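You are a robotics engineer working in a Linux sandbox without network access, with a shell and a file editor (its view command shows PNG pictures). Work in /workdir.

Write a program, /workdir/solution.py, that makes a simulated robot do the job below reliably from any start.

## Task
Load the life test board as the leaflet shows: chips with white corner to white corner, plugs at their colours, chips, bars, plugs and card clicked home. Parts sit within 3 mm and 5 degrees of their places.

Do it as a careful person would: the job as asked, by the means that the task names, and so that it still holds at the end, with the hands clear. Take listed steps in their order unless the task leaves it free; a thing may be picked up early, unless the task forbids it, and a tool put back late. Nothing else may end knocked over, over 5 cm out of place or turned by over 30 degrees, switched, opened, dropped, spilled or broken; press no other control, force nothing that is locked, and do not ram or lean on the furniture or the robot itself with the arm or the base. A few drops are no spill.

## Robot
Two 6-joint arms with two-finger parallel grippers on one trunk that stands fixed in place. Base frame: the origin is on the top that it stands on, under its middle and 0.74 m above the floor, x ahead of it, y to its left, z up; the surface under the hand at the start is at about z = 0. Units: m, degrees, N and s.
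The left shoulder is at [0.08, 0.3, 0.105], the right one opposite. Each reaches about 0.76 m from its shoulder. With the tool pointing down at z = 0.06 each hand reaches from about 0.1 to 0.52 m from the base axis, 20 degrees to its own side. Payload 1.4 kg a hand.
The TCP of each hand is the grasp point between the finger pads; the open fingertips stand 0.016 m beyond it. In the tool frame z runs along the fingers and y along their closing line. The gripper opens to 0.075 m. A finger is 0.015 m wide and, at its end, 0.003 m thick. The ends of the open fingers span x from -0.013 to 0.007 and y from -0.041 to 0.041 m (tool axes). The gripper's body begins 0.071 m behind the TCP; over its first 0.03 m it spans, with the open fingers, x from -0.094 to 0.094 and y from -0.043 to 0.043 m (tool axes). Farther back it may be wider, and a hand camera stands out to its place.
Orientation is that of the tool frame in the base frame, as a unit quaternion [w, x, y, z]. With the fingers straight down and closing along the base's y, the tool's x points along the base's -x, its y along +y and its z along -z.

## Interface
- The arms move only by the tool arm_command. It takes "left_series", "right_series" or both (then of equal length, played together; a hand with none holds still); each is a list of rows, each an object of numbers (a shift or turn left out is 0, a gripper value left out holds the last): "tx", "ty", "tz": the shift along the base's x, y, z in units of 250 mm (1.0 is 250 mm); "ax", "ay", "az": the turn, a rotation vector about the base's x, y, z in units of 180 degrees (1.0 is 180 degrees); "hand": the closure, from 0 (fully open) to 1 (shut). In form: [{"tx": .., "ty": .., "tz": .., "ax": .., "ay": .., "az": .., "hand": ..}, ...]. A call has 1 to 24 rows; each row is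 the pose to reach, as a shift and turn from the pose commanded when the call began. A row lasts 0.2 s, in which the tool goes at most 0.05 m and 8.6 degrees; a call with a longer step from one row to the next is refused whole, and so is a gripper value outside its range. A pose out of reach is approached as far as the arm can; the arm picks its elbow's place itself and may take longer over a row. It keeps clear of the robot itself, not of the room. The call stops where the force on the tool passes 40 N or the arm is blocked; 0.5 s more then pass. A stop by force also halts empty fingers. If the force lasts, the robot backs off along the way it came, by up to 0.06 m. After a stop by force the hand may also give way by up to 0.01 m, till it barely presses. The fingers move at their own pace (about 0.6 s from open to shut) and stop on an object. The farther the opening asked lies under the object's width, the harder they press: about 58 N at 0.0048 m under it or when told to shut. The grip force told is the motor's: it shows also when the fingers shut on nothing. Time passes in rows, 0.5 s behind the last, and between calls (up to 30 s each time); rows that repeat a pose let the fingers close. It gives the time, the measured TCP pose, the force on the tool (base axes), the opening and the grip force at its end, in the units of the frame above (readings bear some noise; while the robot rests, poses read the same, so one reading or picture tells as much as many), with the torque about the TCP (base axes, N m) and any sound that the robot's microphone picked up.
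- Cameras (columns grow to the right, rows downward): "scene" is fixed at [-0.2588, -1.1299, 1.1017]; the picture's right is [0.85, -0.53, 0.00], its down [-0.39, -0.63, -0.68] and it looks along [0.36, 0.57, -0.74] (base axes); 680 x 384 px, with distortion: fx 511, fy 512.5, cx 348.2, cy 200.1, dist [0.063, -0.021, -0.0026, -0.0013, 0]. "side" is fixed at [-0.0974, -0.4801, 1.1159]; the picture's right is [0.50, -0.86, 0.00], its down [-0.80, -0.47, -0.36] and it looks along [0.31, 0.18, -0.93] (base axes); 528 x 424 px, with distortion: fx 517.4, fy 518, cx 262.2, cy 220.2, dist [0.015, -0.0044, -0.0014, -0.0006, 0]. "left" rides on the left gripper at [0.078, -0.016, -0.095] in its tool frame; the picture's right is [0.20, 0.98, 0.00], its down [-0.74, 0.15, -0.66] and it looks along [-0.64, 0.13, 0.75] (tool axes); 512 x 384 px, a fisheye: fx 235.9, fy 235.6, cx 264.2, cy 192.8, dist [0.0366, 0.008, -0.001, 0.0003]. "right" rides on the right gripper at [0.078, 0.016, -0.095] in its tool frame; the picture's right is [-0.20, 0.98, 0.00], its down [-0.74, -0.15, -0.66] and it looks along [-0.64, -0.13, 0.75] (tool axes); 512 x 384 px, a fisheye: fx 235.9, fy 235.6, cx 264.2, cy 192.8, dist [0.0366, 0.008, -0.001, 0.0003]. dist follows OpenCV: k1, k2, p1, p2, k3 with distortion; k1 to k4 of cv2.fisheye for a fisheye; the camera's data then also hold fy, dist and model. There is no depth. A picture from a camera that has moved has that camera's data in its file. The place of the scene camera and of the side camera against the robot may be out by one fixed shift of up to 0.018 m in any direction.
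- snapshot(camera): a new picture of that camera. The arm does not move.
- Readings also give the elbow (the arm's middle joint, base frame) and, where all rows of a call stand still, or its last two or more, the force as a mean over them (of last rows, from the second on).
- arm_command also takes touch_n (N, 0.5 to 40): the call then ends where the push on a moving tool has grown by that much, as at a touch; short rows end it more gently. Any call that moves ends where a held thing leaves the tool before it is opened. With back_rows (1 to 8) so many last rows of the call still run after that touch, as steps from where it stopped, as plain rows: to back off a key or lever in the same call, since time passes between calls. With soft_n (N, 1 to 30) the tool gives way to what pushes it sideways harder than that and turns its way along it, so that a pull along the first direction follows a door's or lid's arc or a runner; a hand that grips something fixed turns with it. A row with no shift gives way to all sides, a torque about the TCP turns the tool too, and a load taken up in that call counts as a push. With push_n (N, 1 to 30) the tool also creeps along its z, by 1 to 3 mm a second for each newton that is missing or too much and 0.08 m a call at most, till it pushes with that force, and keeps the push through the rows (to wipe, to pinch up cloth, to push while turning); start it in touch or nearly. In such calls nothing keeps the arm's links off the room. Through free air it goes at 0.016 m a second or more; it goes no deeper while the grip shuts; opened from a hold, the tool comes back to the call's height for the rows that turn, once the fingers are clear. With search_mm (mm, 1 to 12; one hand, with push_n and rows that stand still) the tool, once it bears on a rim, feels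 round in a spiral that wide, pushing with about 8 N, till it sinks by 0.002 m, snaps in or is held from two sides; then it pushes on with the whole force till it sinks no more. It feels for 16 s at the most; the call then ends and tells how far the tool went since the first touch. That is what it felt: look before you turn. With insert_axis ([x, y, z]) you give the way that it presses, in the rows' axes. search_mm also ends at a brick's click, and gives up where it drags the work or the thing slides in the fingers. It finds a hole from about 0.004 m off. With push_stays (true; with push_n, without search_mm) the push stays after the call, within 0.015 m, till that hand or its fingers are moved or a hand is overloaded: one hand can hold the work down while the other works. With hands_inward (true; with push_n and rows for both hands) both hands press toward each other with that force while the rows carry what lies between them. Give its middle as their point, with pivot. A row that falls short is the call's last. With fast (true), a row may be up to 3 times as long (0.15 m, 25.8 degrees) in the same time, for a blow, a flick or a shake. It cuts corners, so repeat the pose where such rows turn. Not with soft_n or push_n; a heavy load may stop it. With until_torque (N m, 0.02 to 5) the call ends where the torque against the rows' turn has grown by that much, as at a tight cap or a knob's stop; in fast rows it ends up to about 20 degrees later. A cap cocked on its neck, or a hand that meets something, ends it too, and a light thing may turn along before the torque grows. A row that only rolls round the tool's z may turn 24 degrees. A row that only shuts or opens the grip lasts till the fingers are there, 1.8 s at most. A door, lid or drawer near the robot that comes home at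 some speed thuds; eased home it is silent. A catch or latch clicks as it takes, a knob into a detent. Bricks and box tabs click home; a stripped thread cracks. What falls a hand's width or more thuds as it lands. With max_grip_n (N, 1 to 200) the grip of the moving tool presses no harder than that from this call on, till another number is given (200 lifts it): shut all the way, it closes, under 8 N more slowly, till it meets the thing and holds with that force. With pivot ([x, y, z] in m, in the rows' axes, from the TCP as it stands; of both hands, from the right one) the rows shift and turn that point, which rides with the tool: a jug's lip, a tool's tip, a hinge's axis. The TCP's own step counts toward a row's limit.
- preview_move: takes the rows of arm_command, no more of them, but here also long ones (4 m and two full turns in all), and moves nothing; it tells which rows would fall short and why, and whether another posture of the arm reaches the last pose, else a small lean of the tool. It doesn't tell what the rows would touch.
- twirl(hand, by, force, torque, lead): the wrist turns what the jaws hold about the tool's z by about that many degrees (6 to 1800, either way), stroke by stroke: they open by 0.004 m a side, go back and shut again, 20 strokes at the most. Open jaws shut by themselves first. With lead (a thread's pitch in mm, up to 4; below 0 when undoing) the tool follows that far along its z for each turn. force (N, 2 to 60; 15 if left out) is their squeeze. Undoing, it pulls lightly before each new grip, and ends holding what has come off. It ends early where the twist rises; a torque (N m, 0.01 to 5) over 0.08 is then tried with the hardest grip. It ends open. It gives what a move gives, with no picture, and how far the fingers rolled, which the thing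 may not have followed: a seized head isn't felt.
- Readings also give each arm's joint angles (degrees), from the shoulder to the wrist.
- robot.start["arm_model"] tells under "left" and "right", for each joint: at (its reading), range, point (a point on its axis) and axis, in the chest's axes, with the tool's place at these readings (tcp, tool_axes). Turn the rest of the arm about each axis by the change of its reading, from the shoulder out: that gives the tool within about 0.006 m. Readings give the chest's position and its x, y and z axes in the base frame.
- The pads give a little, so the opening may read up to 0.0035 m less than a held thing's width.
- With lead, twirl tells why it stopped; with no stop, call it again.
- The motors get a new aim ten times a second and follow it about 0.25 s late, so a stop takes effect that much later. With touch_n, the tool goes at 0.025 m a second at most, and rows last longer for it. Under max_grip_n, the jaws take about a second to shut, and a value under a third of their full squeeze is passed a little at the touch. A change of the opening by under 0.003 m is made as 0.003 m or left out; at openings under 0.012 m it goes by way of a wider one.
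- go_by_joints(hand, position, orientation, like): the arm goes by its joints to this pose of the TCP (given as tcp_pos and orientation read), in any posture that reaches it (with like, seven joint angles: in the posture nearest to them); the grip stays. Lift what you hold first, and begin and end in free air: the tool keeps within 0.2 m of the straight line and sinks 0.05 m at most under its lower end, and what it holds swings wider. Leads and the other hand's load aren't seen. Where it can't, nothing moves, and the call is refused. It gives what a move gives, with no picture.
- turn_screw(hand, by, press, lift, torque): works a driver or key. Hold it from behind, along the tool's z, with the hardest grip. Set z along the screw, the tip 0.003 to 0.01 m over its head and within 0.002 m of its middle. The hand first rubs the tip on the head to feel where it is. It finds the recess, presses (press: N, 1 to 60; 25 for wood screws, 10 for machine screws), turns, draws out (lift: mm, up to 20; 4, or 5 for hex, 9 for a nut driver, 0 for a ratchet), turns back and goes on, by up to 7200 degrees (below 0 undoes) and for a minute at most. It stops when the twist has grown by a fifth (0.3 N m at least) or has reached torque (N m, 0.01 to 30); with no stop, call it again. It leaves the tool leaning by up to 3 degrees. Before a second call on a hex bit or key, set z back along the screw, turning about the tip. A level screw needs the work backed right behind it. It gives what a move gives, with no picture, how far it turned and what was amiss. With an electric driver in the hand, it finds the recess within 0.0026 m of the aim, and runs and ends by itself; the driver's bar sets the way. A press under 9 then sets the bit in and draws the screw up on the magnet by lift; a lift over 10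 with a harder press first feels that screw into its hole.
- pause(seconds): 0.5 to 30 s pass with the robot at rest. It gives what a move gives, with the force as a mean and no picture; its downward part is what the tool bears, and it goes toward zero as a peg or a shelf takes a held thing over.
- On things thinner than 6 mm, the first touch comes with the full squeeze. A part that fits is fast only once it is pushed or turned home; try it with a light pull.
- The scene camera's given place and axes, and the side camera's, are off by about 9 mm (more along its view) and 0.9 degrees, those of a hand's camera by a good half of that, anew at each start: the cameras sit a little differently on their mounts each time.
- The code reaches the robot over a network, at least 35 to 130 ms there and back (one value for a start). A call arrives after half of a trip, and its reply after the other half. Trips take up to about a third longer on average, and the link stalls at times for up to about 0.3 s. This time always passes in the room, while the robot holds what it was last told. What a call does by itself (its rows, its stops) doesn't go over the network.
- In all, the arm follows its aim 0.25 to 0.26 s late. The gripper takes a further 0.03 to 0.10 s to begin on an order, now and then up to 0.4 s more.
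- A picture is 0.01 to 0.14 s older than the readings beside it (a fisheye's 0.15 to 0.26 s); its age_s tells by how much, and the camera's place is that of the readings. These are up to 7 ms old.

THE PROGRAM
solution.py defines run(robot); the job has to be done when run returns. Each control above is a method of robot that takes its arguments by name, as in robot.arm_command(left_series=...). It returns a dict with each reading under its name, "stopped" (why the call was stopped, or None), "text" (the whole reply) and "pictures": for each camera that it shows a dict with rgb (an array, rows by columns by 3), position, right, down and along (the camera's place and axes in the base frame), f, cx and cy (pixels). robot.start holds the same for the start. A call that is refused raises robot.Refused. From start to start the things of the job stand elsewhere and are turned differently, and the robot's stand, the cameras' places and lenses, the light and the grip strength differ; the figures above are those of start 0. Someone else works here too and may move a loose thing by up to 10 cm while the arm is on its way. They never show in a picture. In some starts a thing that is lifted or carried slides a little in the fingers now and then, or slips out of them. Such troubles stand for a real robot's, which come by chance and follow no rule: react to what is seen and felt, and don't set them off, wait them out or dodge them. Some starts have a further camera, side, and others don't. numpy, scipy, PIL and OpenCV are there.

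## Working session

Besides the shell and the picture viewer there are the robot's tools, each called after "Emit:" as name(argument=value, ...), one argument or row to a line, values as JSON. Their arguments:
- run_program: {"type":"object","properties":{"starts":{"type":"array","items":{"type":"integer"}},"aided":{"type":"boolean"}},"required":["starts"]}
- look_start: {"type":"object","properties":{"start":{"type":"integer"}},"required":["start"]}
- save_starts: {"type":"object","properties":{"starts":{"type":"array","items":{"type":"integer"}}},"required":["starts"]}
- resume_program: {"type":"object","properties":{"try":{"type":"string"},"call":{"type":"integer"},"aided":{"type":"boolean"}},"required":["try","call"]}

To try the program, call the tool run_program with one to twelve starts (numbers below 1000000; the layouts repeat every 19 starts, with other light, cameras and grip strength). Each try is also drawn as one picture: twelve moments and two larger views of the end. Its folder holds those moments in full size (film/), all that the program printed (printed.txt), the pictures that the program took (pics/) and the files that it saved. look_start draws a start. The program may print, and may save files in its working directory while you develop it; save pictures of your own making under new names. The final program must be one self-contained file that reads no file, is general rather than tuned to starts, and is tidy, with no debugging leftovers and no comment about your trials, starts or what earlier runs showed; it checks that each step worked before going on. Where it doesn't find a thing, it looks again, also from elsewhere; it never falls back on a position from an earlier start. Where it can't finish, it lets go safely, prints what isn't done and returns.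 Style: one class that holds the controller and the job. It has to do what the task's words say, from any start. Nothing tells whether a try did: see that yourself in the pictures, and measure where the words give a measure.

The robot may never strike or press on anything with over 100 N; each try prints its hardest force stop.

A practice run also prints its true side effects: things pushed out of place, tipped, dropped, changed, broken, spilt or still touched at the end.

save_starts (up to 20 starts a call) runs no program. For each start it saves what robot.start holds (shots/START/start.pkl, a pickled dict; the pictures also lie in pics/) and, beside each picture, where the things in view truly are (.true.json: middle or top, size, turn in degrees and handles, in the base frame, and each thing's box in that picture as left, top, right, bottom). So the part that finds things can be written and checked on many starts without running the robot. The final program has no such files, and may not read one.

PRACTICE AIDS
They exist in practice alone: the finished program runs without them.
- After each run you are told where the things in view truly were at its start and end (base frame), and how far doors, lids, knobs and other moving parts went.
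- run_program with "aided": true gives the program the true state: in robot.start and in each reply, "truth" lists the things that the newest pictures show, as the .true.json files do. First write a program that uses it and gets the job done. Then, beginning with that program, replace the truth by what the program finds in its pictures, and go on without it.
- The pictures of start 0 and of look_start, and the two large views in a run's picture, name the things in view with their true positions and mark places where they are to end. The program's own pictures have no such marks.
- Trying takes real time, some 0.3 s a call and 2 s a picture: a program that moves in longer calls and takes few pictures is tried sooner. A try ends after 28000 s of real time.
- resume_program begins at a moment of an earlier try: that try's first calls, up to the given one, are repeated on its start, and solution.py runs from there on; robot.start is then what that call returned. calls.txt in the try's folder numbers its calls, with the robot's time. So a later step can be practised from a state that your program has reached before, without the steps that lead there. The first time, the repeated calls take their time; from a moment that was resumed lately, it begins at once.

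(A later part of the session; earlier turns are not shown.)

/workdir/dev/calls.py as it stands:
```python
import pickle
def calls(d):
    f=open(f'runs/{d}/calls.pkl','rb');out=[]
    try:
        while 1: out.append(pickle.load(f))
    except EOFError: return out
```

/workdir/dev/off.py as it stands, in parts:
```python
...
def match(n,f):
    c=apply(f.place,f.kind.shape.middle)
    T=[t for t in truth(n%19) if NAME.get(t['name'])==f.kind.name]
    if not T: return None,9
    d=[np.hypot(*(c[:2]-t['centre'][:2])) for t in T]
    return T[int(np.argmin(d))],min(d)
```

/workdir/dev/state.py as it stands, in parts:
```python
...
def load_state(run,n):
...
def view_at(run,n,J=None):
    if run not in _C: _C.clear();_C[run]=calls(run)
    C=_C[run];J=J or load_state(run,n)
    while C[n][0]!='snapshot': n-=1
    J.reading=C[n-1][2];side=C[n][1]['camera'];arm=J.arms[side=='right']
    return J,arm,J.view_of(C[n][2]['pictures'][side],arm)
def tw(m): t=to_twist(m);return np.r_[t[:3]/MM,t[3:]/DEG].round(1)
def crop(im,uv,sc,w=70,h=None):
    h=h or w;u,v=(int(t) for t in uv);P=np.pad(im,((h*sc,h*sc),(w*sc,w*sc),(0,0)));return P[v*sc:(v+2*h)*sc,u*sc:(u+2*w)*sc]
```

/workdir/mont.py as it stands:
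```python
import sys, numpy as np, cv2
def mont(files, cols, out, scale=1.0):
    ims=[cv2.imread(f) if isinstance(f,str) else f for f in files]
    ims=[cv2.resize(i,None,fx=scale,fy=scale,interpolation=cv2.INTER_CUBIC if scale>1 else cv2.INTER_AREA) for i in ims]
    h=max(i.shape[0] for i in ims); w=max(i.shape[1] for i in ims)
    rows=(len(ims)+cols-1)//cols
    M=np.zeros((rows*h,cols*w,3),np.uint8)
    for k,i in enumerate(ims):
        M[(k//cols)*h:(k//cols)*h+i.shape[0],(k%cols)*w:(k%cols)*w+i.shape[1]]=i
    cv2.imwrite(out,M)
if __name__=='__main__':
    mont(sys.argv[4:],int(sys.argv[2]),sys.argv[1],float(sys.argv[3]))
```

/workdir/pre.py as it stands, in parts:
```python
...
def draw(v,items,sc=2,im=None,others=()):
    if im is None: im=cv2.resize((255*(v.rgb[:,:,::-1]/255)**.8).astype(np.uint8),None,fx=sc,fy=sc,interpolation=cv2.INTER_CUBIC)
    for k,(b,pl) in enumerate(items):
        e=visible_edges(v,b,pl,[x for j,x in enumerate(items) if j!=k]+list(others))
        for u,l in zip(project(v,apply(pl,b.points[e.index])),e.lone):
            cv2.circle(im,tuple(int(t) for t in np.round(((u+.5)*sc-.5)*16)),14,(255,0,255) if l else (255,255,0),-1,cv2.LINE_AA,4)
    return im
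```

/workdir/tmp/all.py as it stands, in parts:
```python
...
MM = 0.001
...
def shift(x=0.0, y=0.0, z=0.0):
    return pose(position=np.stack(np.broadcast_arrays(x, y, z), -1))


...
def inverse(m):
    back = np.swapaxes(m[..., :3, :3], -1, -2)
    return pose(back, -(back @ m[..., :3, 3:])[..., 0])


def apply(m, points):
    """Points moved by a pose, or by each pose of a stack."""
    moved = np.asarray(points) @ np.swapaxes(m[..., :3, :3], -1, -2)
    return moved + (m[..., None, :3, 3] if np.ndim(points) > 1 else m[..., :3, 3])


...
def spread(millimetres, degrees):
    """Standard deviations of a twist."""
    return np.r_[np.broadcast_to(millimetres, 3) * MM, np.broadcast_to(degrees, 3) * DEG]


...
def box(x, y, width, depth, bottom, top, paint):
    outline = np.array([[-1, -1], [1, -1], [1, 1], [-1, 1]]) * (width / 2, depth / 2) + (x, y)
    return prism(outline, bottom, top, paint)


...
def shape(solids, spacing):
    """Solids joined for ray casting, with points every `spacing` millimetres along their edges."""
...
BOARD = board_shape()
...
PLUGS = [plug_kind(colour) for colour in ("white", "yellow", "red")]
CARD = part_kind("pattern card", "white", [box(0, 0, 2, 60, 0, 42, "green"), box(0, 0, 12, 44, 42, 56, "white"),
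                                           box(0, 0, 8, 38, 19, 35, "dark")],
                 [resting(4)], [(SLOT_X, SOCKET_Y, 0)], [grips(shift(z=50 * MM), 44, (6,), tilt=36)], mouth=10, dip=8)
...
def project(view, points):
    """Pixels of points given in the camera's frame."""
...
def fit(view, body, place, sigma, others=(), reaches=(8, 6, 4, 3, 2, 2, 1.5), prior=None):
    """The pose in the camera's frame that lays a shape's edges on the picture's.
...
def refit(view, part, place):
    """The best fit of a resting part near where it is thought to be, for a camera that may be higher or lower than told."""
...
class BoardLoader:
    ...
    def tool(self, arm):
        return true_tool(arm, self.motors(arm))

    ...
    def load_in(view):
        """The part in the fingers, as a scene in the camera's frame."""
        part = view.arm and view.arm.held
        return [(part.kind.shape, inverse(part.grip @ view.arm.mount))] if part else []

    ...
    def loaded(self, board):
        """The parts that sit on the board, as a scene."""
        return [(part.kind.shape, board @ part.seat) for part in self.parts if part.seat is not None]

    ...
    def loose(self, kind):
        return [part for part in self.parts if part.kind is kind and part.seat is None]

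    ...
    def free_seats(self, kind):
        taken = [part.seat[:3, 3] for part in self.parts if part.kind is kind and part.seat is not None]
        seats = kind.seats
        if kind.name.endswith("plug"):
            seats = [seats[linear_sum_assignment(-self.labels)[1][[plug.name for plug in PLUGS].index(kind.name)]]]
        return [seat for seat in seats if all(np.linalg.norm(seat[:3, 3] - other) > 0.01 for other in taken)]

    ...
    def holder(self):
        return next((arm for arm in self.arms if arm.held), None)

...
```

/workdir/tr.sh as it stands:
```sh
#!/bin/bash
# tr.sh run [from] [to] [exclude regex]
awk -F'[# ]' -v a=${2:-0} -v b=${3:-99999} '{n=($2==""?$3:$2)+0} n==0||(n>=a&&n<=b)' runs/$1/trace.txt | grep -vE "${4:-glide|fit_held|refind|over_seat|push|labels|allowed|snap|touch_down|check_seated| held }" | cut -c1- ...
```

View /workdir/tmp/o.png

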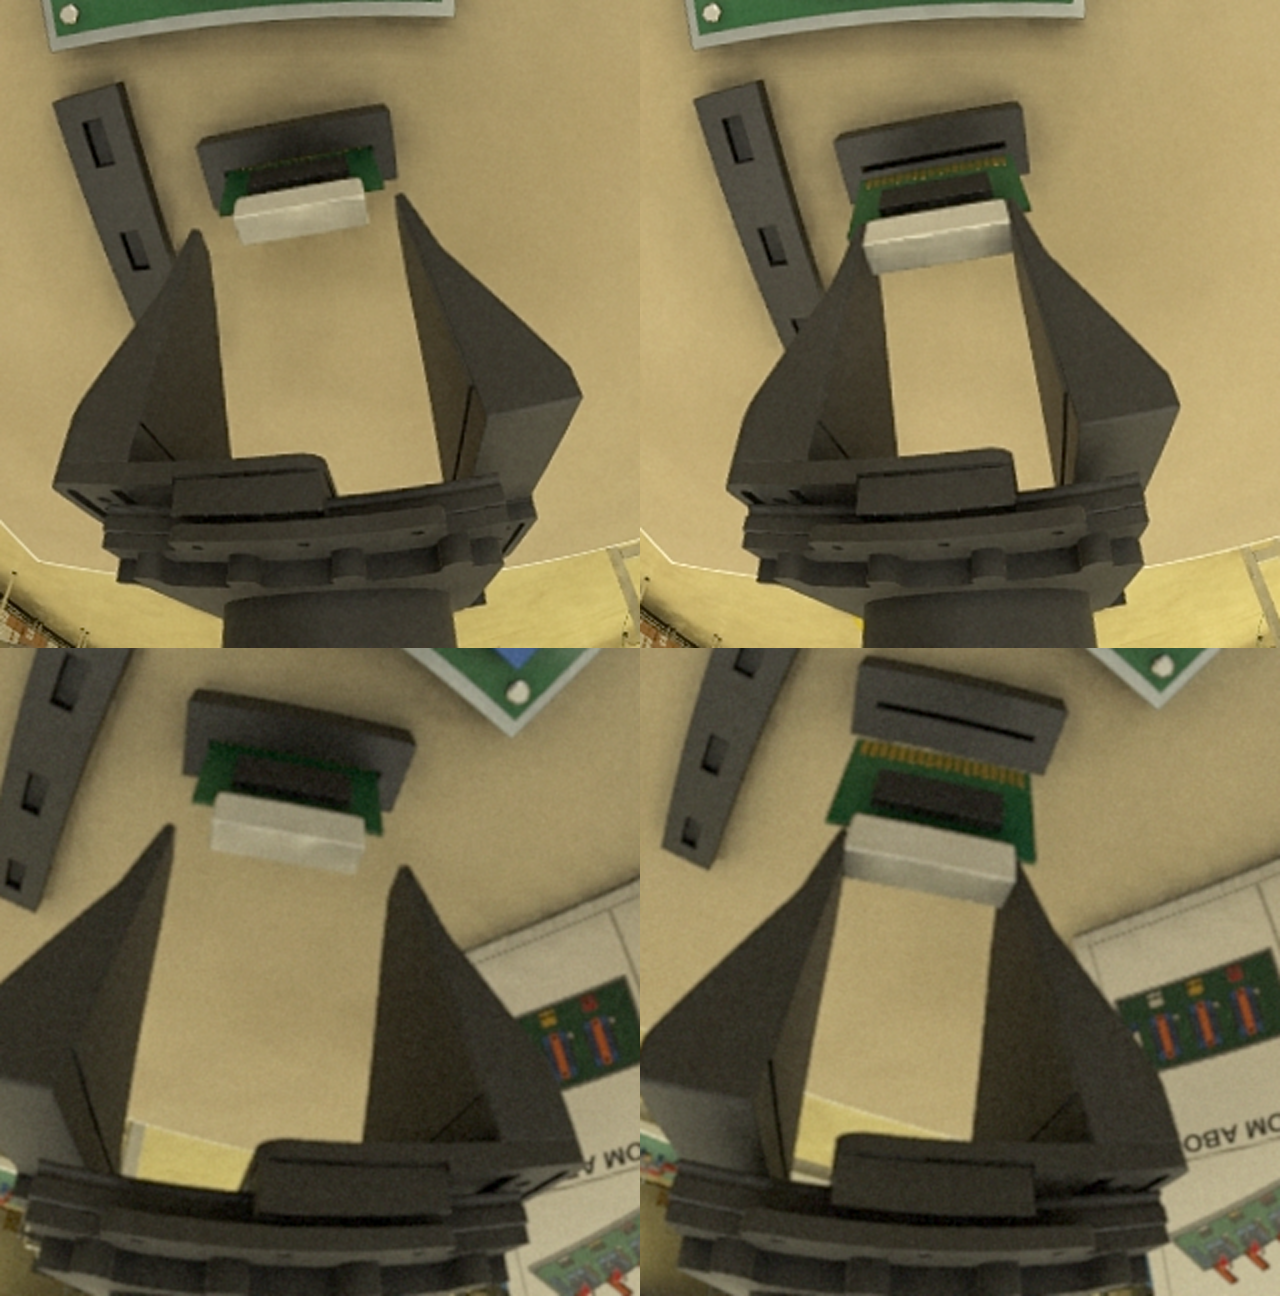

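```bash
cd /workdir; cat > tmp/v3.py <<'E'
exec(open('pre.py').read()); exec(open('dev/state.py').read())
import re
V=[]
for run in ('019_start38','019_start41','019_start43'):
    L=open(f'runs/{run}/trace.txt').read().split('plan pattern card',1)[1]
    ns=sorted({int(m) for m in re.findall(r'#(\d+) t\d+ fit_held',L)})
    for n in ns[:4]:
        J=load_state(run,n+ (0))
        if not J.holder(): J=load_state(run,n+1)
        J,arm,v=view_at(run,n,J)
        V.append((run,n,v,arm.held.sight))
pickle.dump(V,open('tmp/cardviews.pkl','wb')) if 0 else None
def mk(p):
    top,hb,iw,il,i0,i1,g0,g1,gl=p
    return shape([box(0,0,2,60,0,top,'green'),box(0,0,12,44,hb,56,'white'),box(0,0,iw,il,i0,i1,'dark'),box(0,0,2.2,gl,g0,g1,'any')],1.5)
def score(p,show=False):
    b=mk(p);tot=0;out=[]
    for k,(run,n,v,pl) in enumerate(V):
        f=fit(v,b,P[k],spread(4,3),(),(3,2,2,1.5))
        w=f.weights*f.edges.lone
        tot+=(w*np.exp(-0.5*(f.errors/0.5)**2)).sum()/max(1,f.edges.lone.sum());out.append(f)
    return (tot/len(V),out) if show else tot/len(V)
p=np.array([42,42,8,38,19,35,1,8,54.])
P=[fit(v,mk(p),pl,spread(5,4),()).place for _,_,v,pl in V]
best=score(p);print(best)
for step in (2,1,0.5):
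  for it in range(2):
    for i in range(len(p)):
        for s in (step,-step):
            q=p.copy();q[i]+=s
            if q[6]<0: continue
            sc=score(q)
            if sc>best: best,p=sc,q;break
    P=[f.place for f in score(p,True)[1]]
    print(step,p,best)
_,F=score(p,True)
ims=[]
for k in (0,4,8,9):
    v=V[k][2];im=draw(v,[(mk(p),F[k].place)],4);ims.append(crop(im,project(v,apply(F[k].place,np.array([0,0,.03]))),4,70,50))
cv2.imwrite('tmp/o.png',np.vstack([np.hstack(ims[:2]),np.hstack(ims[2:])]))
for (run,n,v,pl),f in zip(V,F): print(run,n,tw(inverse(pl)@f.place),round(f.matched,2),(inverse(v.arm.mount@f.place)@np.array([0,0,0.016,1]))[:3]/MM)
E
time python tmp/v3.py
```

```text
0.3973475385931975
2 [42. 44. 10. 38. 17. 35.  1. 10. 54.] 0.5691594331350599
2 [42. 44. 10. 38. 17. 35.  1. 10. 54.] 0.5691594331350599
1 [43. 44. 10. 38. 17. 35.  0. 10. 54.] 0.5846285296295195
1 [43. 44. 10. 38. 16. 35.  0.  9. 54.] 0.586362250453035
0.5 [42.5 44.  10.  38.  16.  35.   0.   9.5 54. ] 0.5906881723603412
0.5 [42.5 44.   9.5 38.  16.5 35.   0.   9.5 54. ] 0.594370047142957
019_start38 760 [ 6.1  0.8 -0.8  0.6 -6.2 -0.2] 0.87 [-6.461  0.222 45.529]
019_start38 763 [ 5.7  0.8 -0.4  0.7 -5.3 -0.2] 0.76 [-6.828  0.255 44.994]
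019_start38 767 [ 5.8  0.8 -0.5  0.6 -5.6 -0.1] 0.79 [-6.677  0.235 45.146]
019_start38 772 [ 5.7  0.8 -0.7  0.6 -5.8 -0.2] 0.8 [-6.473  0.232 45.363]
019_start41 762 [-0.5  1.  -4.5  2.  -0.7 -1.2] 0.87 [-1.006  0.164 43.783]
019_start41 765 [-0.5  0.9 -4.9  1.7 -0.9 -0.8] 0.79 [-0.888  0.12  44.154]
019_start41 769 [-0.9  1.  -4.7  2.  -0.3 -1.1] 0.79 [-0.922  0.184 43.946]
019_start41 774 [-0.9  0.8 -4.8  1.7 -0.4 -1.1] 0.77 [-0.847  0.196 44.008]
019_start43 1139 [-6.7  2.1 -0.2  2.7  6.9  1.5] 0.86 [ 4.244 -0.098 47.517]
019_start43 1142 [-5.9  2.2  0.3  3.1  5.2  1.8] 0.83 [ 4.888  0.025 46.747]
019_start43 1146 [-5.9  2.1  0.2  3.   5.5  1.9] 0.78 [ 4.741  0.07  46.9  ]
019_start43 1151 [-5.9  2.1  0.2  3.   5.4  1.9] 0.78 [ 4.756  0.059 46.855]
real	0m18.111s
user	0m17.990s
sys	0m0.288s
```

View /workdir/tmp/o.png

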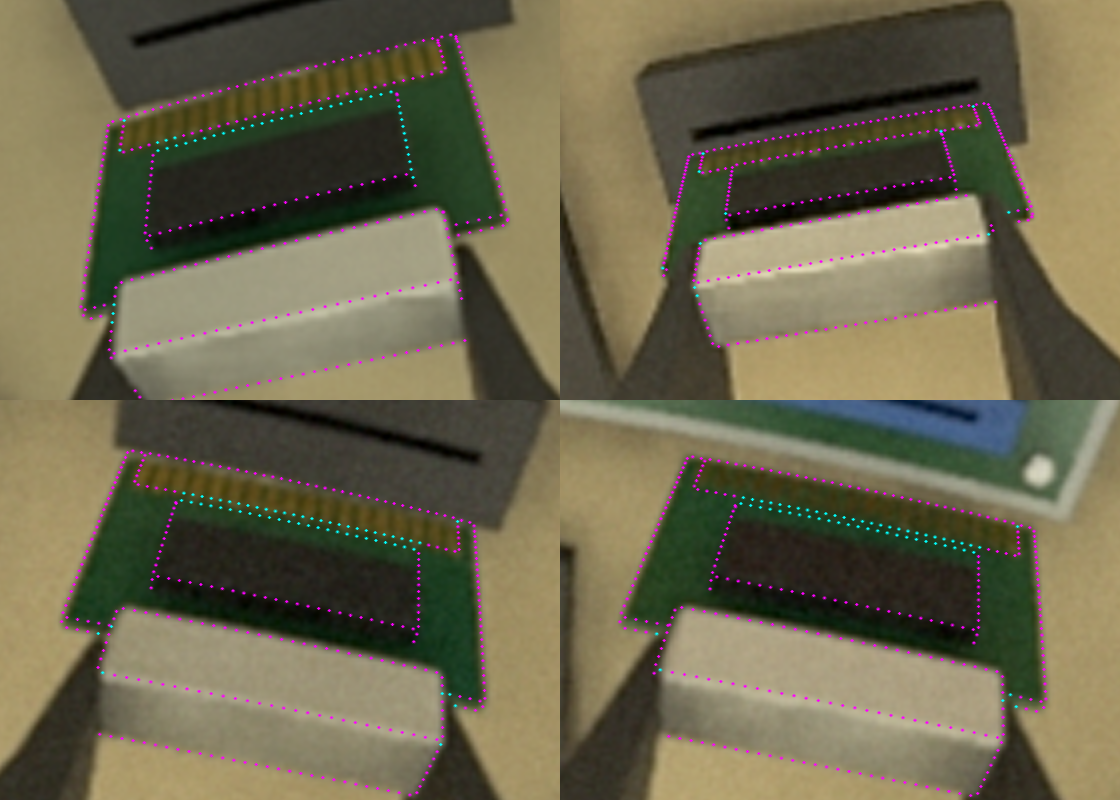

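```bash
cd /workdir; cat > tmp/v4.py <<'E'
exec(open('pre.py').read()); exec(open('dev/state.py').read())
import re
V=[]
for run in ('019_start38','019_start41','019_start43'):
    L=open(f'runs/{run}/trace.txt').read().split('plan pattern card',1)[1]
    n=[int(m) for m in re.findall(r'#(\d+) t\d+ over_seat',L)][-1]
    J,arm,v=view_at(run,n)
    part=arm.held; arm.held=None
    b=inverse(v.place)@J.board
    others=J.loaded(b)+[(CARD.shape,b@CARD.seats[0])]
    b=fit(v,BOARD,b,spread(10,2),others,(10,8,6,4,3,2,2,1.5)).place
    V.append((v,b))
    print(run,n,tw(inverse(b@CARD.seats[0])@inverse(arm.mount)@shift(z=.016)))
def mk(p):
    top,hb,iw,il,i0,i1,g1,gl,hw,ht=p
    return shape([box(0,0,2,60,0,top,'green'),box(0,0,hw,44,hb,ht,'white'),box(0,0,iw,il,i0,i1,'dark'),box(0,0,2.2,gl,0,g1,'any')],1.5)
p=np.array([44,44,8,36,20,36,8,54.,12,56])
ims=[]
for v,b in V:
    pl=b@CARD.seats[0]
    im=draw(v,[(mk(p),pl),(BOARD,b)],5);ims.append(crop(im,project(v,apply(pl,np.array([0,0,.03]))),5,70,50))
cv2.imwrite('tmp/o.png',np.vstack([np.hstack(ims[:2]),np.hstack([ims[2],ims[2]*0])]))
E
time python tmp/v4.py
```

```text
019_start38 797 [  4.3  -0.3  45.5   3.3 164.9   0.5]
019_start41 807 [ -2.    0.1  43.4  -0.6 179.4   0.8]
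019_start43 1200 [  4.7   0.1  46.6   2.7 166.4  -5.4]
real	0m1.170s
user	0m1.741s
sys	0m0.177s
```

View /workdir/tmp/o.png

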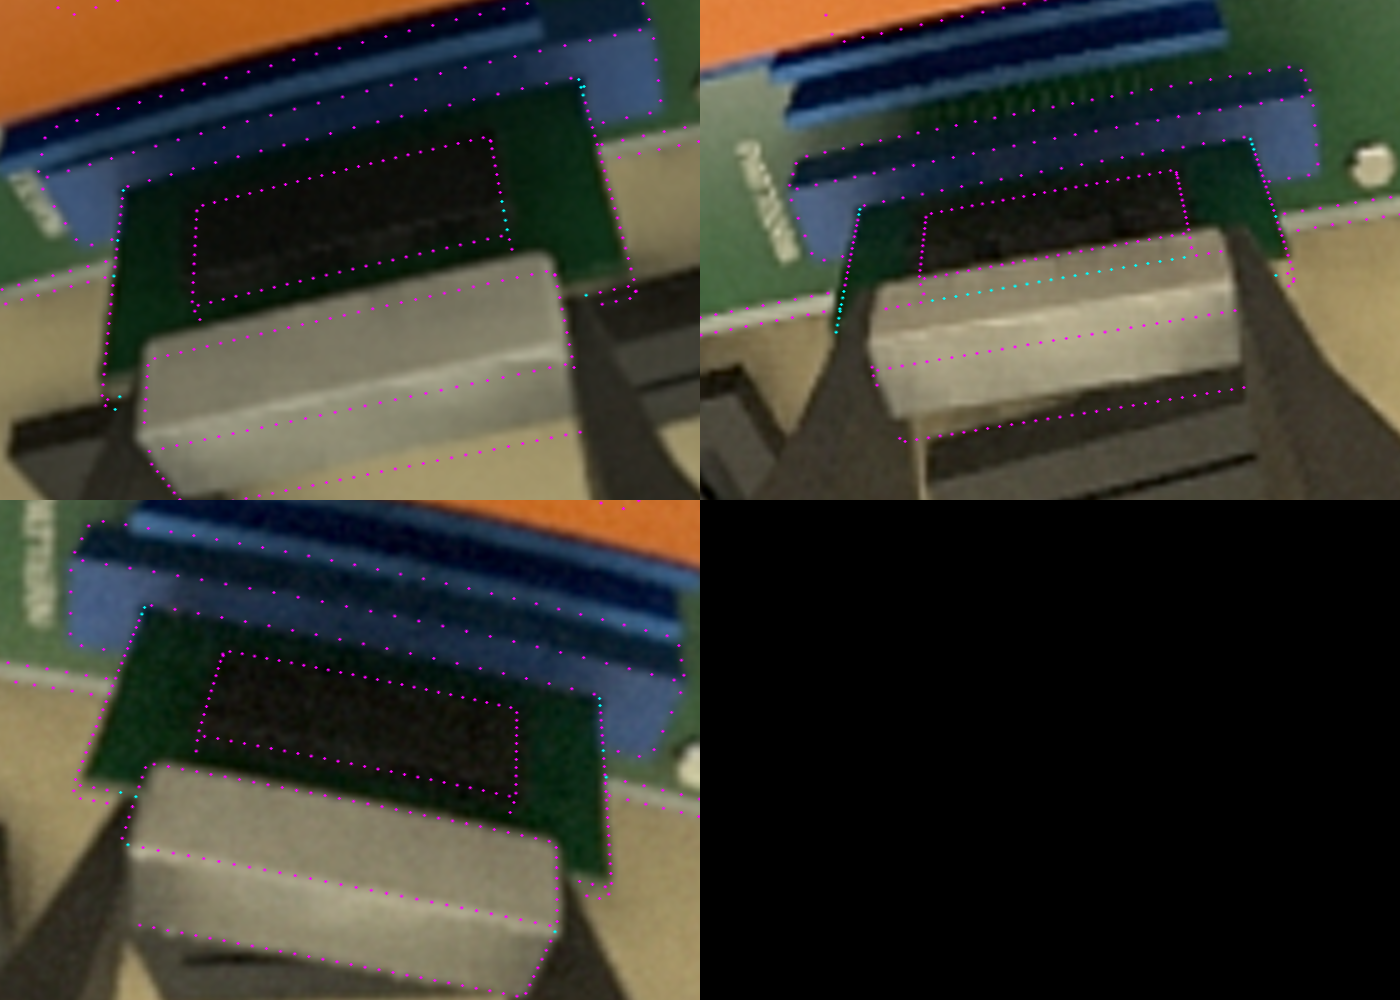

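```bash
cd /workdir; cat > tmp/v5.py <<'E'
exec(open('pre.py').read()); exec(open('dev/state.py').read())
import re
V=[]
for run in ('019_start38','019_start41','019_start43'):
    L=open(f'runs/{run}/trace.txt').read().split('plan pattern card',1)[1]
    ns=[int(m) for m in re.findall(r'#(\d+) t\d+ over_seat',L)]
    J,arm,v=view_at(run,ns[-1])
    part=arm.held; arm.held=None
    b=inverse(v.place)@J.board
    others=J.loaded(b)+[(CARD.shape,b@CARD.seats[0])]
    b=fit(v,BOARD,b,spread(10,2),others,(10,8,6,4,3,2,2,1.5)).place
    V.append([v,b@CARD.seats[0],spread((.3,.3,.3),(.3,4,.5)),[(BOARD,b)]])
    for n in ns[:2]:
        J,arm,v=view_at(run,n); V.append([v,None,spread(1.5,2),[]])
def mk(p):
    top,hb,iw,il,i0,i1,g1,gl,hw,ht=p
    return shape([box(0,0,2,60,0,top,'green'),box(0,0,hw,44,hb,ht,'white'),box(0,0,iw,il,i0,i1,'dark'),box(0,0,2.2,gl,0,g1,'any')],1.5)
def score(p,show=False):
    b=mk(p);tot=0;out=[]
    for k,(v,pl,sg,oth) in enumerate(V):
        if pl is None: f=fit(v,b,out[k-k%3].place,sg,oth,(6,4,3,2,2,1.5))
        else: f=fit(v,b,pl,sg,oth,(8,6,4,3,2,2,1.5))
        w=f.weights*f.edges.lone
        tot+=(w*np.exp(-0.5*(f.errors/0.5)**2)).sum()/max(1,f.edges.lone.sum());out.append(f)
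    return (tot/len(V),out) if show else tot/len(V)
p=np.array([42,42,8,40,18,32,8,54.,12,56])
best=score(p);print(best)
for step in (2,1,0.5):
  for it in range(2):
    for i in range(len(p)):
        for s in (step,-step):
            q=p.copy();q[i]+=s
            sc=score(q)
            if sc>best+.002: best,p=sc,q;break
    print(step,p,best)
_,F=score(p,True)
ims=[]
for k in (0,1,3,4,6,7):
    v=V[k][0];im=draw(v,[(mk(p),F[k].place)],4,others=V[k][3]);ims.append(crop(im,project(v,apply(F[k].place,np.array([0,0,.03]))),4,70,50))
cv2.imwrite('tmp/o.png',np.vstack([np.hstack(ims[i:i+2]) for i in (0,2,4)]))
for k,f in enumerate(F): print(tw(inverse(F[k-k%3].place)@f.place),round(f.matched,2))
E
time python tmp/v5.py
```

```text
0.38291729106157474
2 [42. 44. 10. 38. 18. 32.  8. 54. 12. 56.] 0.5411383206010998
2 [42. 44. 10. 38. 18. 32.  8. 54. 12. 56.] 0.5411383206010998
1 [42. 44. 10. 38. 18. 32.  9. 54. 12. 56.] 0.545637630441192
1 [42. 44. 10. 38. 18. 32.  9. 54. 12. 56.] 0.545637630441192
0.5 [42. 44. 10. 38. 18. 32.  9. 54. 12. 56.] 0.545637630441192
0.5 [42. 44. 10. 38. 18. 32.  9. 54. 12. 56.] 0.545637630441192
[0. 0. 0. 0. 0. 0.] 0.63
[ 0.5 -0.2  0.3 -0.2 -1.1  0.3] 0.64
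[ 0.5 -0.1  0.1 -0.1 -0.8  0.4] 0.67
[0. 0. 0. 0. 0. 0.] 0.76
[ 0.5 -0.7 -0.3 -0.9 -0.4 -0.3] 0.84
[-0.5 -0.5 -1.2 -0.7  1.3 -0.3] 0.8
[0. 0. 0. 0. 0. 0.] 0.62
[ 0.5  0.4 -0.3  0.5 -0.8 -0.2] 0.75
[ 0.4  0.4 -0.4  0.5 -0.6 -0.3] 0.64
real	0m24.713s
user	0m25.075s
sys	0m0.252s
```

View /workdir/tmp/o.png

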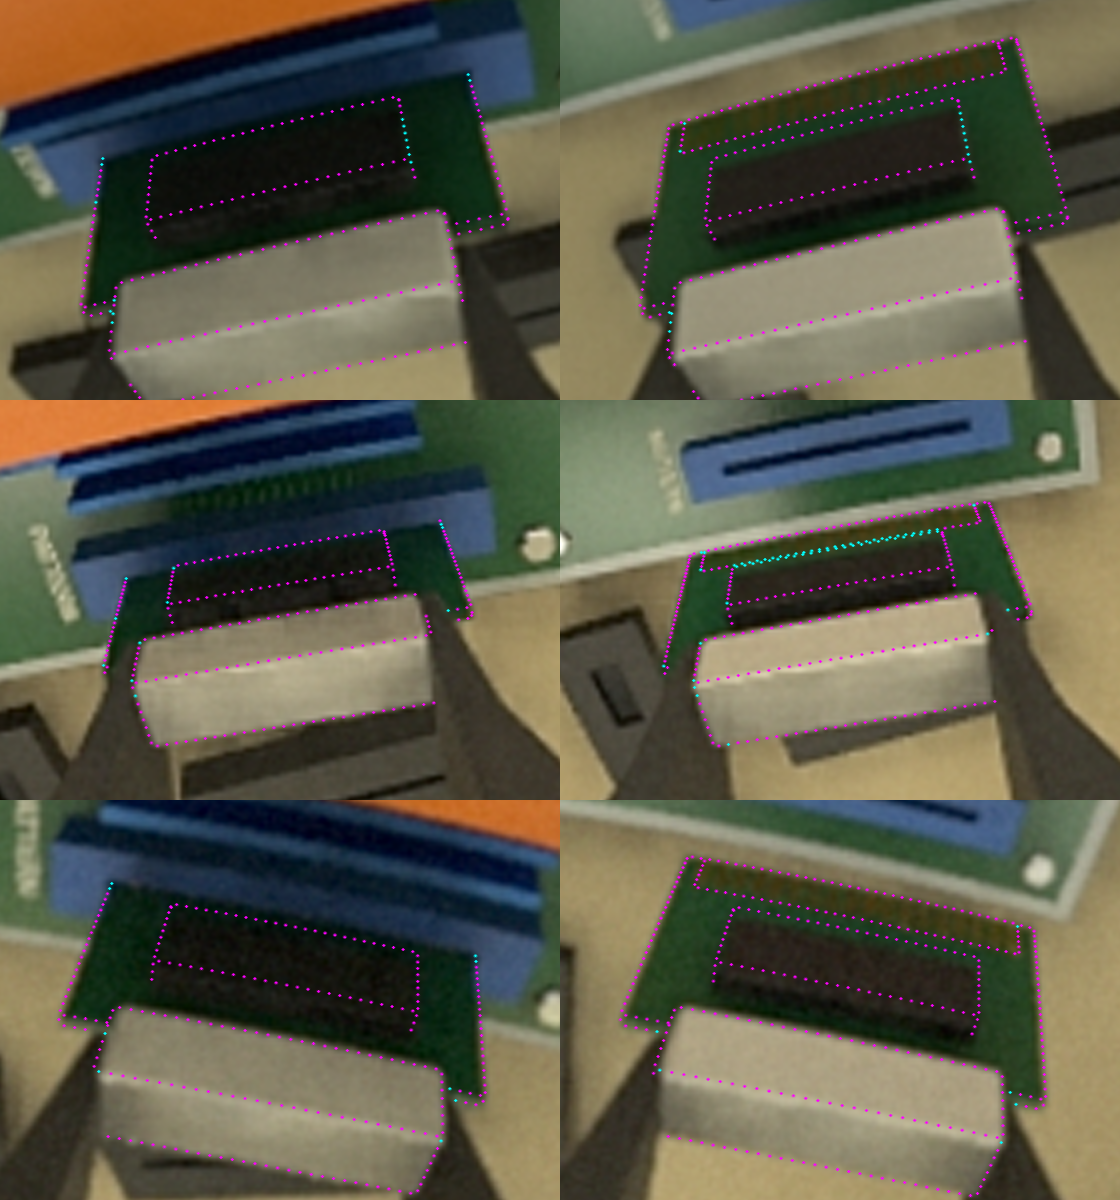

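```bash
cd /workdir; sed -i 's/^p=np.array(\[42,42,8,40,18,32,8,54.,12,56\])/p=np.array([42,44,8,38,20,34,9,54.,12,56])/; s/for step in (2,1,0.5):/for step in (1,0.5):/' tmp/v5.py; python tmp/v5.py; ./tr.sh 019_start45 515 572 "labels|glide|allowed"
```

```text
0.5289610948919603
1 [43. 44.  9. 38. 19. 34.  9. 54. 12. 56.] 0.5514294686962754
1 [43. 44.  9. 38. 19. 34.  9. 54. 12. 56.] 0.5514294686962754
0.5 [43.  44.   9.  38.  19.  34.5  9.5 54.  12.  56. ] 0.5582038703979232
0.5 [43.  44.   9.  38.  19.  34.5  9.5 54.  12.  56. ] 0.5582038703979232
[0. 0. 0. 0. 0. 0.] 0.62
[ 0.6 -0.2  0.2 -0.2 -1.1  0.2] 0.71
[ 0.5 -0.1  0.1 -0.1 -0.8  0.3] 0.7
[0. 0. 0. 0. 0. 0.] 0.64
[ 0.8 -0.7 -0.2 -1.1 -0.7 -0.4] 0.83
[-0.6  0.  -0.3  0.7  0.7  0.5] 0.75
[0. 0. 0. 0. 0. 0.] 0.61
[ 0.4  0.4 -0.3  0.4 -0.7 -0.2] 0.76
[ 0.4  0.4 -0.6  0.5 -0.5 -0.1] 0.65
#515 t605 plan yellow plug (87,-569,4,y92) price 8.2 right skew0 open32 w14 tilt 21>21 to (188,-348,18,y90) seat
#518 t614 refind moved 5.4 (85,-564,2,y91) dz-2.3 0.88
#522 t617 refind moved 1.4 (85,-565,1,y92) dz-2.6 0.89
#529 t624 fit_held [-0.8 0.2 -1.3 -0.3 0. -0.1] w13.1 m0.92
#529 t624 plan yellow plug (86,-565,4,y92) price 5.5 right held w14 tilt 21>21 to (188,-348,18,y90) seat
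#532 t631 fit_held [-0.6 0.2 0.6 0.1 0.2 -0.1] w13.0 m0.94
#532 t631 over_seat [-3.9 2.2 67.9 1.2 0.2 0.1] m0.94
#536 t636 fit_held [-0.6 0.4 0.1 0.2 0.3 -0.3] w13.0 m0.86
#536 t636 over_seat [-0.2 -0.3 15.5 0.3 -0.1 -0.2] m0.86
#541 t640 fit_held [-0.5 0.2 0.5 -0.1 0.3 -0.2] w13.0 m0.97
#541 t640 over_seat [3.8 2.2 5.4 -0.4 -0.2 0.1] m0.97
#541 t640 touch_down yellow p RIM [3.9 2.1 -2.6 -0.4 -0.2 0.1]
#544 t643 fit_held [-0.5 0.3 0.4 -0.1 0.3 -0.2] w13.0 m0.97
#544 t643 over_seat [5.1 2.5 15.2 -0.3 -0.2 0.2] m0.97
#549 t648 fit_held [-0.6 0.3 0.3 0.1 0.4 -0.1] w13.0 m0.85
#549 t648 over_seat [0.1 0.1 5.7 0.3 0. 0.2] m0.85
#549 t648 touch_down yellow p [0. 0.] [0.1 0.1 -2.3 0.3 0. 0.2]
#552 t651 fit_held [-0.6 0.2 0.4 0.2 0.4 -0.1] w13.0 m0.85
#552 t651 over_seat [0.1 -0.1 5.3 0.1 0. 0.2] m0.85
#553 t653 push 10N off [0.7 -1.5 -1.2] F [1.1, 1.3, 7.8]
#554 t654 push 18N off [1.2 -2. -1.9] F [0.1, 1.8, 13.5]
#555 t656 push 25N off [1.8 -2.1 -2.6] F [-0.6, 5.6, 17.8]
#556 t657 push 31N off [2.1 -2.8 -3.4] F [-0.8, 4.8, 24.2]
#557 t658 push 36N off [2.6 -2.4 -4.] F [-1.2, 4.7, 29.7]
#558 t663 push 0N off [0. 0.4 -0.2] F [-1.6, 0.8, -1.4]
#560 t664 fit_held [-0.6 0.3 0.4 0.1 0.4 0.1] w13.0 m0.82
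#560 t664 over_seat [0. 0. 4.5 -0.3 0.1 0.4] m0.82
#561 TROUBLE Trouble('the part jams in its guides') < load step insert
#563 t667 plan yellow plug (86,-565,4,y92) price 14.3 right held w14 tilt 21>21 to (85,-490,0,y150) spot
#566 t676 fit_held [-0.1 -0.1 1.6 0.3 -0.7 -0.] w13.0 m0.88
#572 t684 plan yellow plug (85,-490,0,y150) price 9.8 right skew0 open32 w14 tilt 21>21 to (188,-348,18,y90) seat
END cpu 158 missing [0, 0, 0, 0, 1, 1, 1]
```

```bash
cd /workdir; cat > tmp/v6.py <<'E'
exec(open('pre.py').read()); exec(open('dev/state.py').read())
ims=[]
for n in (541,549,560,870):
    J,arm,v=view_at('019_start45',n)
    ims.append(cv2.resize((255*(v.rgb[:,:,::-1]/255)**.7).astype(np.uint8)[70:270,160:380],None,fx=3,fy=3,interpolation=cv2.INTER_CUBIC))
cv2.imwrite('tmp/o.png',np.vstack([np.hstack(ims[:2]),np.hstack(ims[2:])]))
E
python tmp/v6.py; ./tr.sh 019_start45 818 876 "labels|allowed|fit_held|free"
```

```text
#818 t989 glide touch off [-0.7 -0. -1.5] rot [-0.1 0.2 0.1] F [-0.5, -0.3, -1.6]
#818 t989 plan yellow plug (216,-545,0,y170) price 13.9 right skew0 open24 w14 tilt 21>21 to (188,-348,18,y-90) seat
#823 t999 refind moved 4.2 (219,-548,1,y168) dz1.4 0.67
#827 t1003 refind moved 0.7 (219,-548,1,y168) dz1.0 0.65
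#830 t1005 glide touch off [-0.6 -1.1 -0.] rot [-0.2 0. -0.] F [-0.2, 0.0, 0.2]
#832 t1008 glide touch off [1. 1.5 0.4] rot [0. 0.1 -0.2] F [-0.9, -0.3, -0.4]
#834 t1009 plan yellow plug (218,-548,0,y168) price 12.0 right held w14 tilt 21>21 to (188,-348,18,y-90) seat
#837 t1016 over_seat [1.3 -1.2 68.6 -0.4 1.2 -0.5] m0.85
#841 t1021 over_seat [-15.9 -1.8 18.3 0.2 20.6 1.4] m0.39
#844 t1026 glide touch off [-0.5 0.1 10.2] rot [0.1 -0.1 -0.1] F [-3.1, -1.4, 14.1]
#846 t1027 over_seat [18.9 1.5 9.1 0. -15.4 1.1] m0.75
#846 t1027 touch_down yellow p RIM [21. 1.5 1.4 0. -15.4 1.1]
#847 t1028 glide touch off [-0.2 0.1 0.1] rot [0.1 0.1 0.2] F [0.3, -0.1, -1.9]
#849 t1030 over_seat [20. 1.6 15.6 0.1 -16.1 0.8] m0.94
#852 t1034 glide touch off [-0.8 -0.1 3.5] rot [0.1 0.4 0.2] F [-0.7, -1.3, 5.4]
#854 t1036 over_seat [-0.8 0.5 4.1 0.2 2. 0.1] m0.88
#854 t1036 touch_down yellow p [0. 0.] [-1. 0.5 -3.9 0.2 2. 0.1]
#855 t1037 glide touch off [0.8 -0. 6.3] rot [-0.6 0.4 0.2] F [-0.2, -3.1, 6.6]
#857 t1038 over_seat [-0.7 0.4 4.4 0.2 0.7 -0.3] m0.80
#858 t1040 push 10N off [-0.2 -0.9 -0.7] F [-0.9, -1.3, 8.4]
#859 t1041 push 18N off [-0.5 -2.5 -1.9] F [-0.5, -1.5, 16.5]
#860 t1042 push 25N off [-0.4 -4.8 -4.4] F [1.2, 0.9, 18.7]
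#861 t1043 push 31N off [-0.3 -4.9 -4.8] F [0.2, -1.6, 24.8]
#862 t1044 push 36N off [-1.5 -3.6 -6.9] F [0.5, -0.7, 30.3]
#863 t1048 push 0N off [-0.3 -1.6 -1.5] F [-0.1, -0.9, -1.0]
#865 t1049 over_seat [1. 0.2 3.3 -0.2 -1.5 -0.8] m0.63
#867 t1052 glide touch off [-0.1 0.6 -0.2] rot [0.2 0.3 0.] F [0.1, -0.7, -0.9]
#871 TROUBLE Trouble("the part doesn't sit in its seat") < load step make_fast check_seated
#871 t1055 plan yellow plug (184,-346,26,y-90) price 21.0 right skew0 open32 w14 tilt 21>21 to (188,-348,18,y-90) seat
#875 TROUBLE Trouble("the part isn't where it was") < load step pick refind
END cpu 158 missing [0, 0, 0, 0, 1, 1, 1]
```

View /workdir/tmp/o.png

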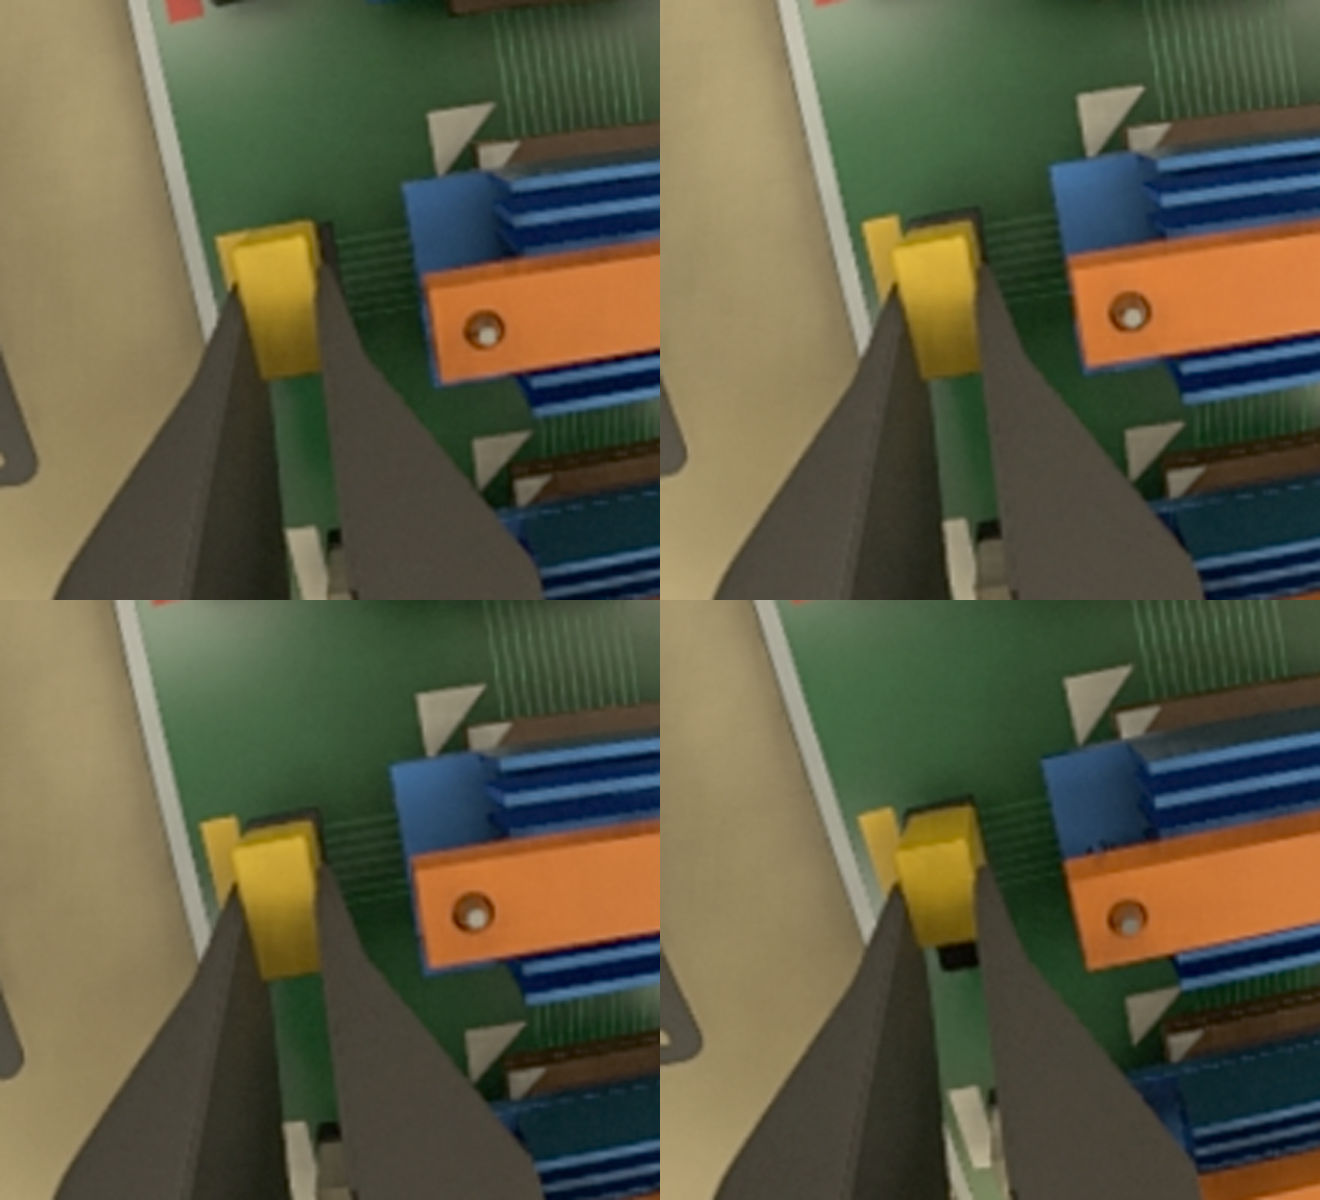

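```bash
cd /workdir; cat > tmp/v7.py <<'E'
exec(open('pre.py').read()); exec(open('dev/state.py').read())
import re
run='019_start45'
for l in open(f'runs/{run}/trace.txt'):
    m=re.match(r'#(\d+) t\d+ touch_down (yellow|white) p (.*)',l)
    if m:
        n=int(m[1]);J,arm,v=view_at(run,n)
        part=arm.held
        b=inverse(v.place)@J.board
        b=fit(v,BOARD,b,spread(10,2),J.loaded(b)+J.load_in(v),(10,8,6,4,3,2,2,1.5)).place
        seat=J.free_seats(part.kind)[0]
        print(n,m[3],'tip in seat',(inverse(arm.mount@b@seat)@np.array([0.001,0,.016,1]))[:3]/MM,'z by arm %.1f'%(J.tool(arm)[2,3]/MM),J.reading['right_mean force'])
E
python tmp/v7.py
```

```text
541 RIM [3.9 2.1 -2.6 -0.4 -0.2 0.1] tip in seat [-4.036 -2.085 25.886] z by arm 58.3 [-1.25, -1.34, 8.04]
549 [0. 0.] [0.1 0.1 -2.3 0.3 0. 0.2] tip in seat [ 0.102 -0.011 23.8  ] z by arm 55.9 [-0.03, -1.28, 4.59]
623 RIM [3.2 3.8 -2.4 0.1 -0.2 0.3] tip in seat [ 2.631  4.047 24.005] z by arm 56.1 [-1.7, -2.01, 6.61]
631 [0. 0.] [0.1 -0.2 -1.1 -0.7 -0.2 0.1] tip in seat [ 0.115  0.025 22.71 ] z by arm 54.9 [-0.2, -0.03, 6.46]
639 [-0.1 0.1] [-0.4 -0.1 -0.1 -0.5 0.6 0.7] tip in seat [-0.007  0.062 23.684] z by arm 55.8 [-2.39, -1.85, 9.39]
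647 [0.1 0.1] [-1.1 1.1 -0.7 0. -0.2 0.4] tip in seat [-1.166  0.805 23.047] z by arm 55.1 [-0.55, -1.4, 7.18]
655 [0.6 -0.5] [0. 0.1 -1.1 0.3 0.3 0.5] tip in seat [ 0.186 -0.124 23.129] z by arm 55.2 [-1.38, -0.69, 7.64]
663 [0.6 -0.5] [0.1 -0. -1.7 0.2 -0.2 0.7] tip in seat [ 0.088 -0.171 22.57 ] z by arm 54.4 [-1.82, 0.21, 8.15]
671 [0.5 -0.4] [0.8 0.8 -0.5 -0. 0. 0.3] tip in seat [ 0.907  0.515 23.253] z by arm 55.1 [-0.44, -0.35, 8.51]
679 [0.2 -0.9] [-0.2 -1.6 -0.5 0.2 0.5 0.3] tip in seat [ 0.098 -1.799 23.262] z by arm 55.4 [-0.99, -1.24, 7.45]
687 [0.2 -0.1] [0.1 -0. -1.1 -0.1 -0.1 -0.1] tip in seat [ 0.108 -0.049 22.851] z by arm 54.8 [-2.13, 0.25, 8.57]
695 [0.2 -0.1] [0.1 -0.1 -1.3 -0.2 -0.3 0.2] tip in seat [ 0.059 -0.078 22.491] z by arm 54.5 [-1.56, 0.89, 7.65]
703 [0.1 -0.] [-0.2 -0.1 -0.9 0.1 0.1 1.] tip in seat [-0.125 -0.184 22.929] z by arm 55.0 [-0.83, -0.51, 8.26]
711 [0.3 0.] [0.1 -0. -0.8 -0. 0. -0.] tip in seat [ 0.179 -0.083 22.887] z by arm 55.1 [-0.48, -0.76, 7.45]
719 [0.2 0.] [-0.3 -0. -0.8 -0.1 0.4 0.4] tip in seat [-0.034 -0.041 23.262] z by arm 55.2 [-1.46, -1.12, 9.89]
846 RIM [21. 1.5 1.4 0. -15.4 1.1] tip in seat [10.911  1.129 31.55 ] z by arm 64.5 [-3.02, -0.84, 13.59]
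854 [0. 0.] [-1. 0.5 -3.9 0.2 2. 0.1] tip in seat [-2.293  0.401 29.545] z by arm 62.1 [-1.36, -0.62, 5.37]
```

```bash
cd /workdir; cat > tmp/v8.py <<'E'
exec(open('pre.py').read()); exec(open('dev/state.py').read())
run='019_start45';ims=[]
for n in (522,529,695,698):
    J,arm,v=view_at(run,n,load_state(run,n+1 if n==529 else n))
    k=PLUGS[1]
    if arm.held:
        part=arm.held
        b=inverse(v.place)@J.board
        oth=[]
        if n>600:
            b=fit(v,BOARD,b,spread(10,2),J.loaded(b)+J.load_in(v),(10,8,6,4,3,2,2,1.5)).place;oth=[(BOARD,b)]
        f=fit(v,k.shape,part.sight,spread(3,5),oth)
    else:
        part=J.loose(k)[0];oth=[]
        f=fit(v,k.shape,inverse(v.place)@refit(v,part,part.place).seen,spread(3,5))
    print(n,tw(v.place@f.place),np.sqrt(np.diag(np.linalg.inv(f.information)))/spread(1,1))
    uv=project(v,apply(f.place,np.array([0,0,.02])))
    ims.append(np.hstack([crop(draw(v,[(k.shape,f.place)]+oth,8),uv,8,22,38)]))
    ims.append(np.hstack([crop(draw(v,[],8),uv,8,22,38)]))
cv2.imwrite('tmp/o.png',np.vstack([np.hstack(ims[:4]),np.hstack(ims[4:])]))
E
python tmp/v8.py
```

```text
522 [  86.5 -564.4    2.    -1.2   -1.3   92.4] [0.235 0.55  0.8   1.11  0.513 0.51 ]
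529 [  85.2 -563.1   30.3    0.3   -0.7   91.7] [0.231 0.26  1.244 0.539 0.5   1.041]
695 [ 188.2 -347.7   22.3    2.1   -2.6  -88.8] [0.202 0.3   0.74  1.307 0.447 0.922]
698 [ 189.5 -348.5   31.3    2.1   -2.4  -88.6] [0.37  0.29  0.92  1.335 0.667 1.188]
```

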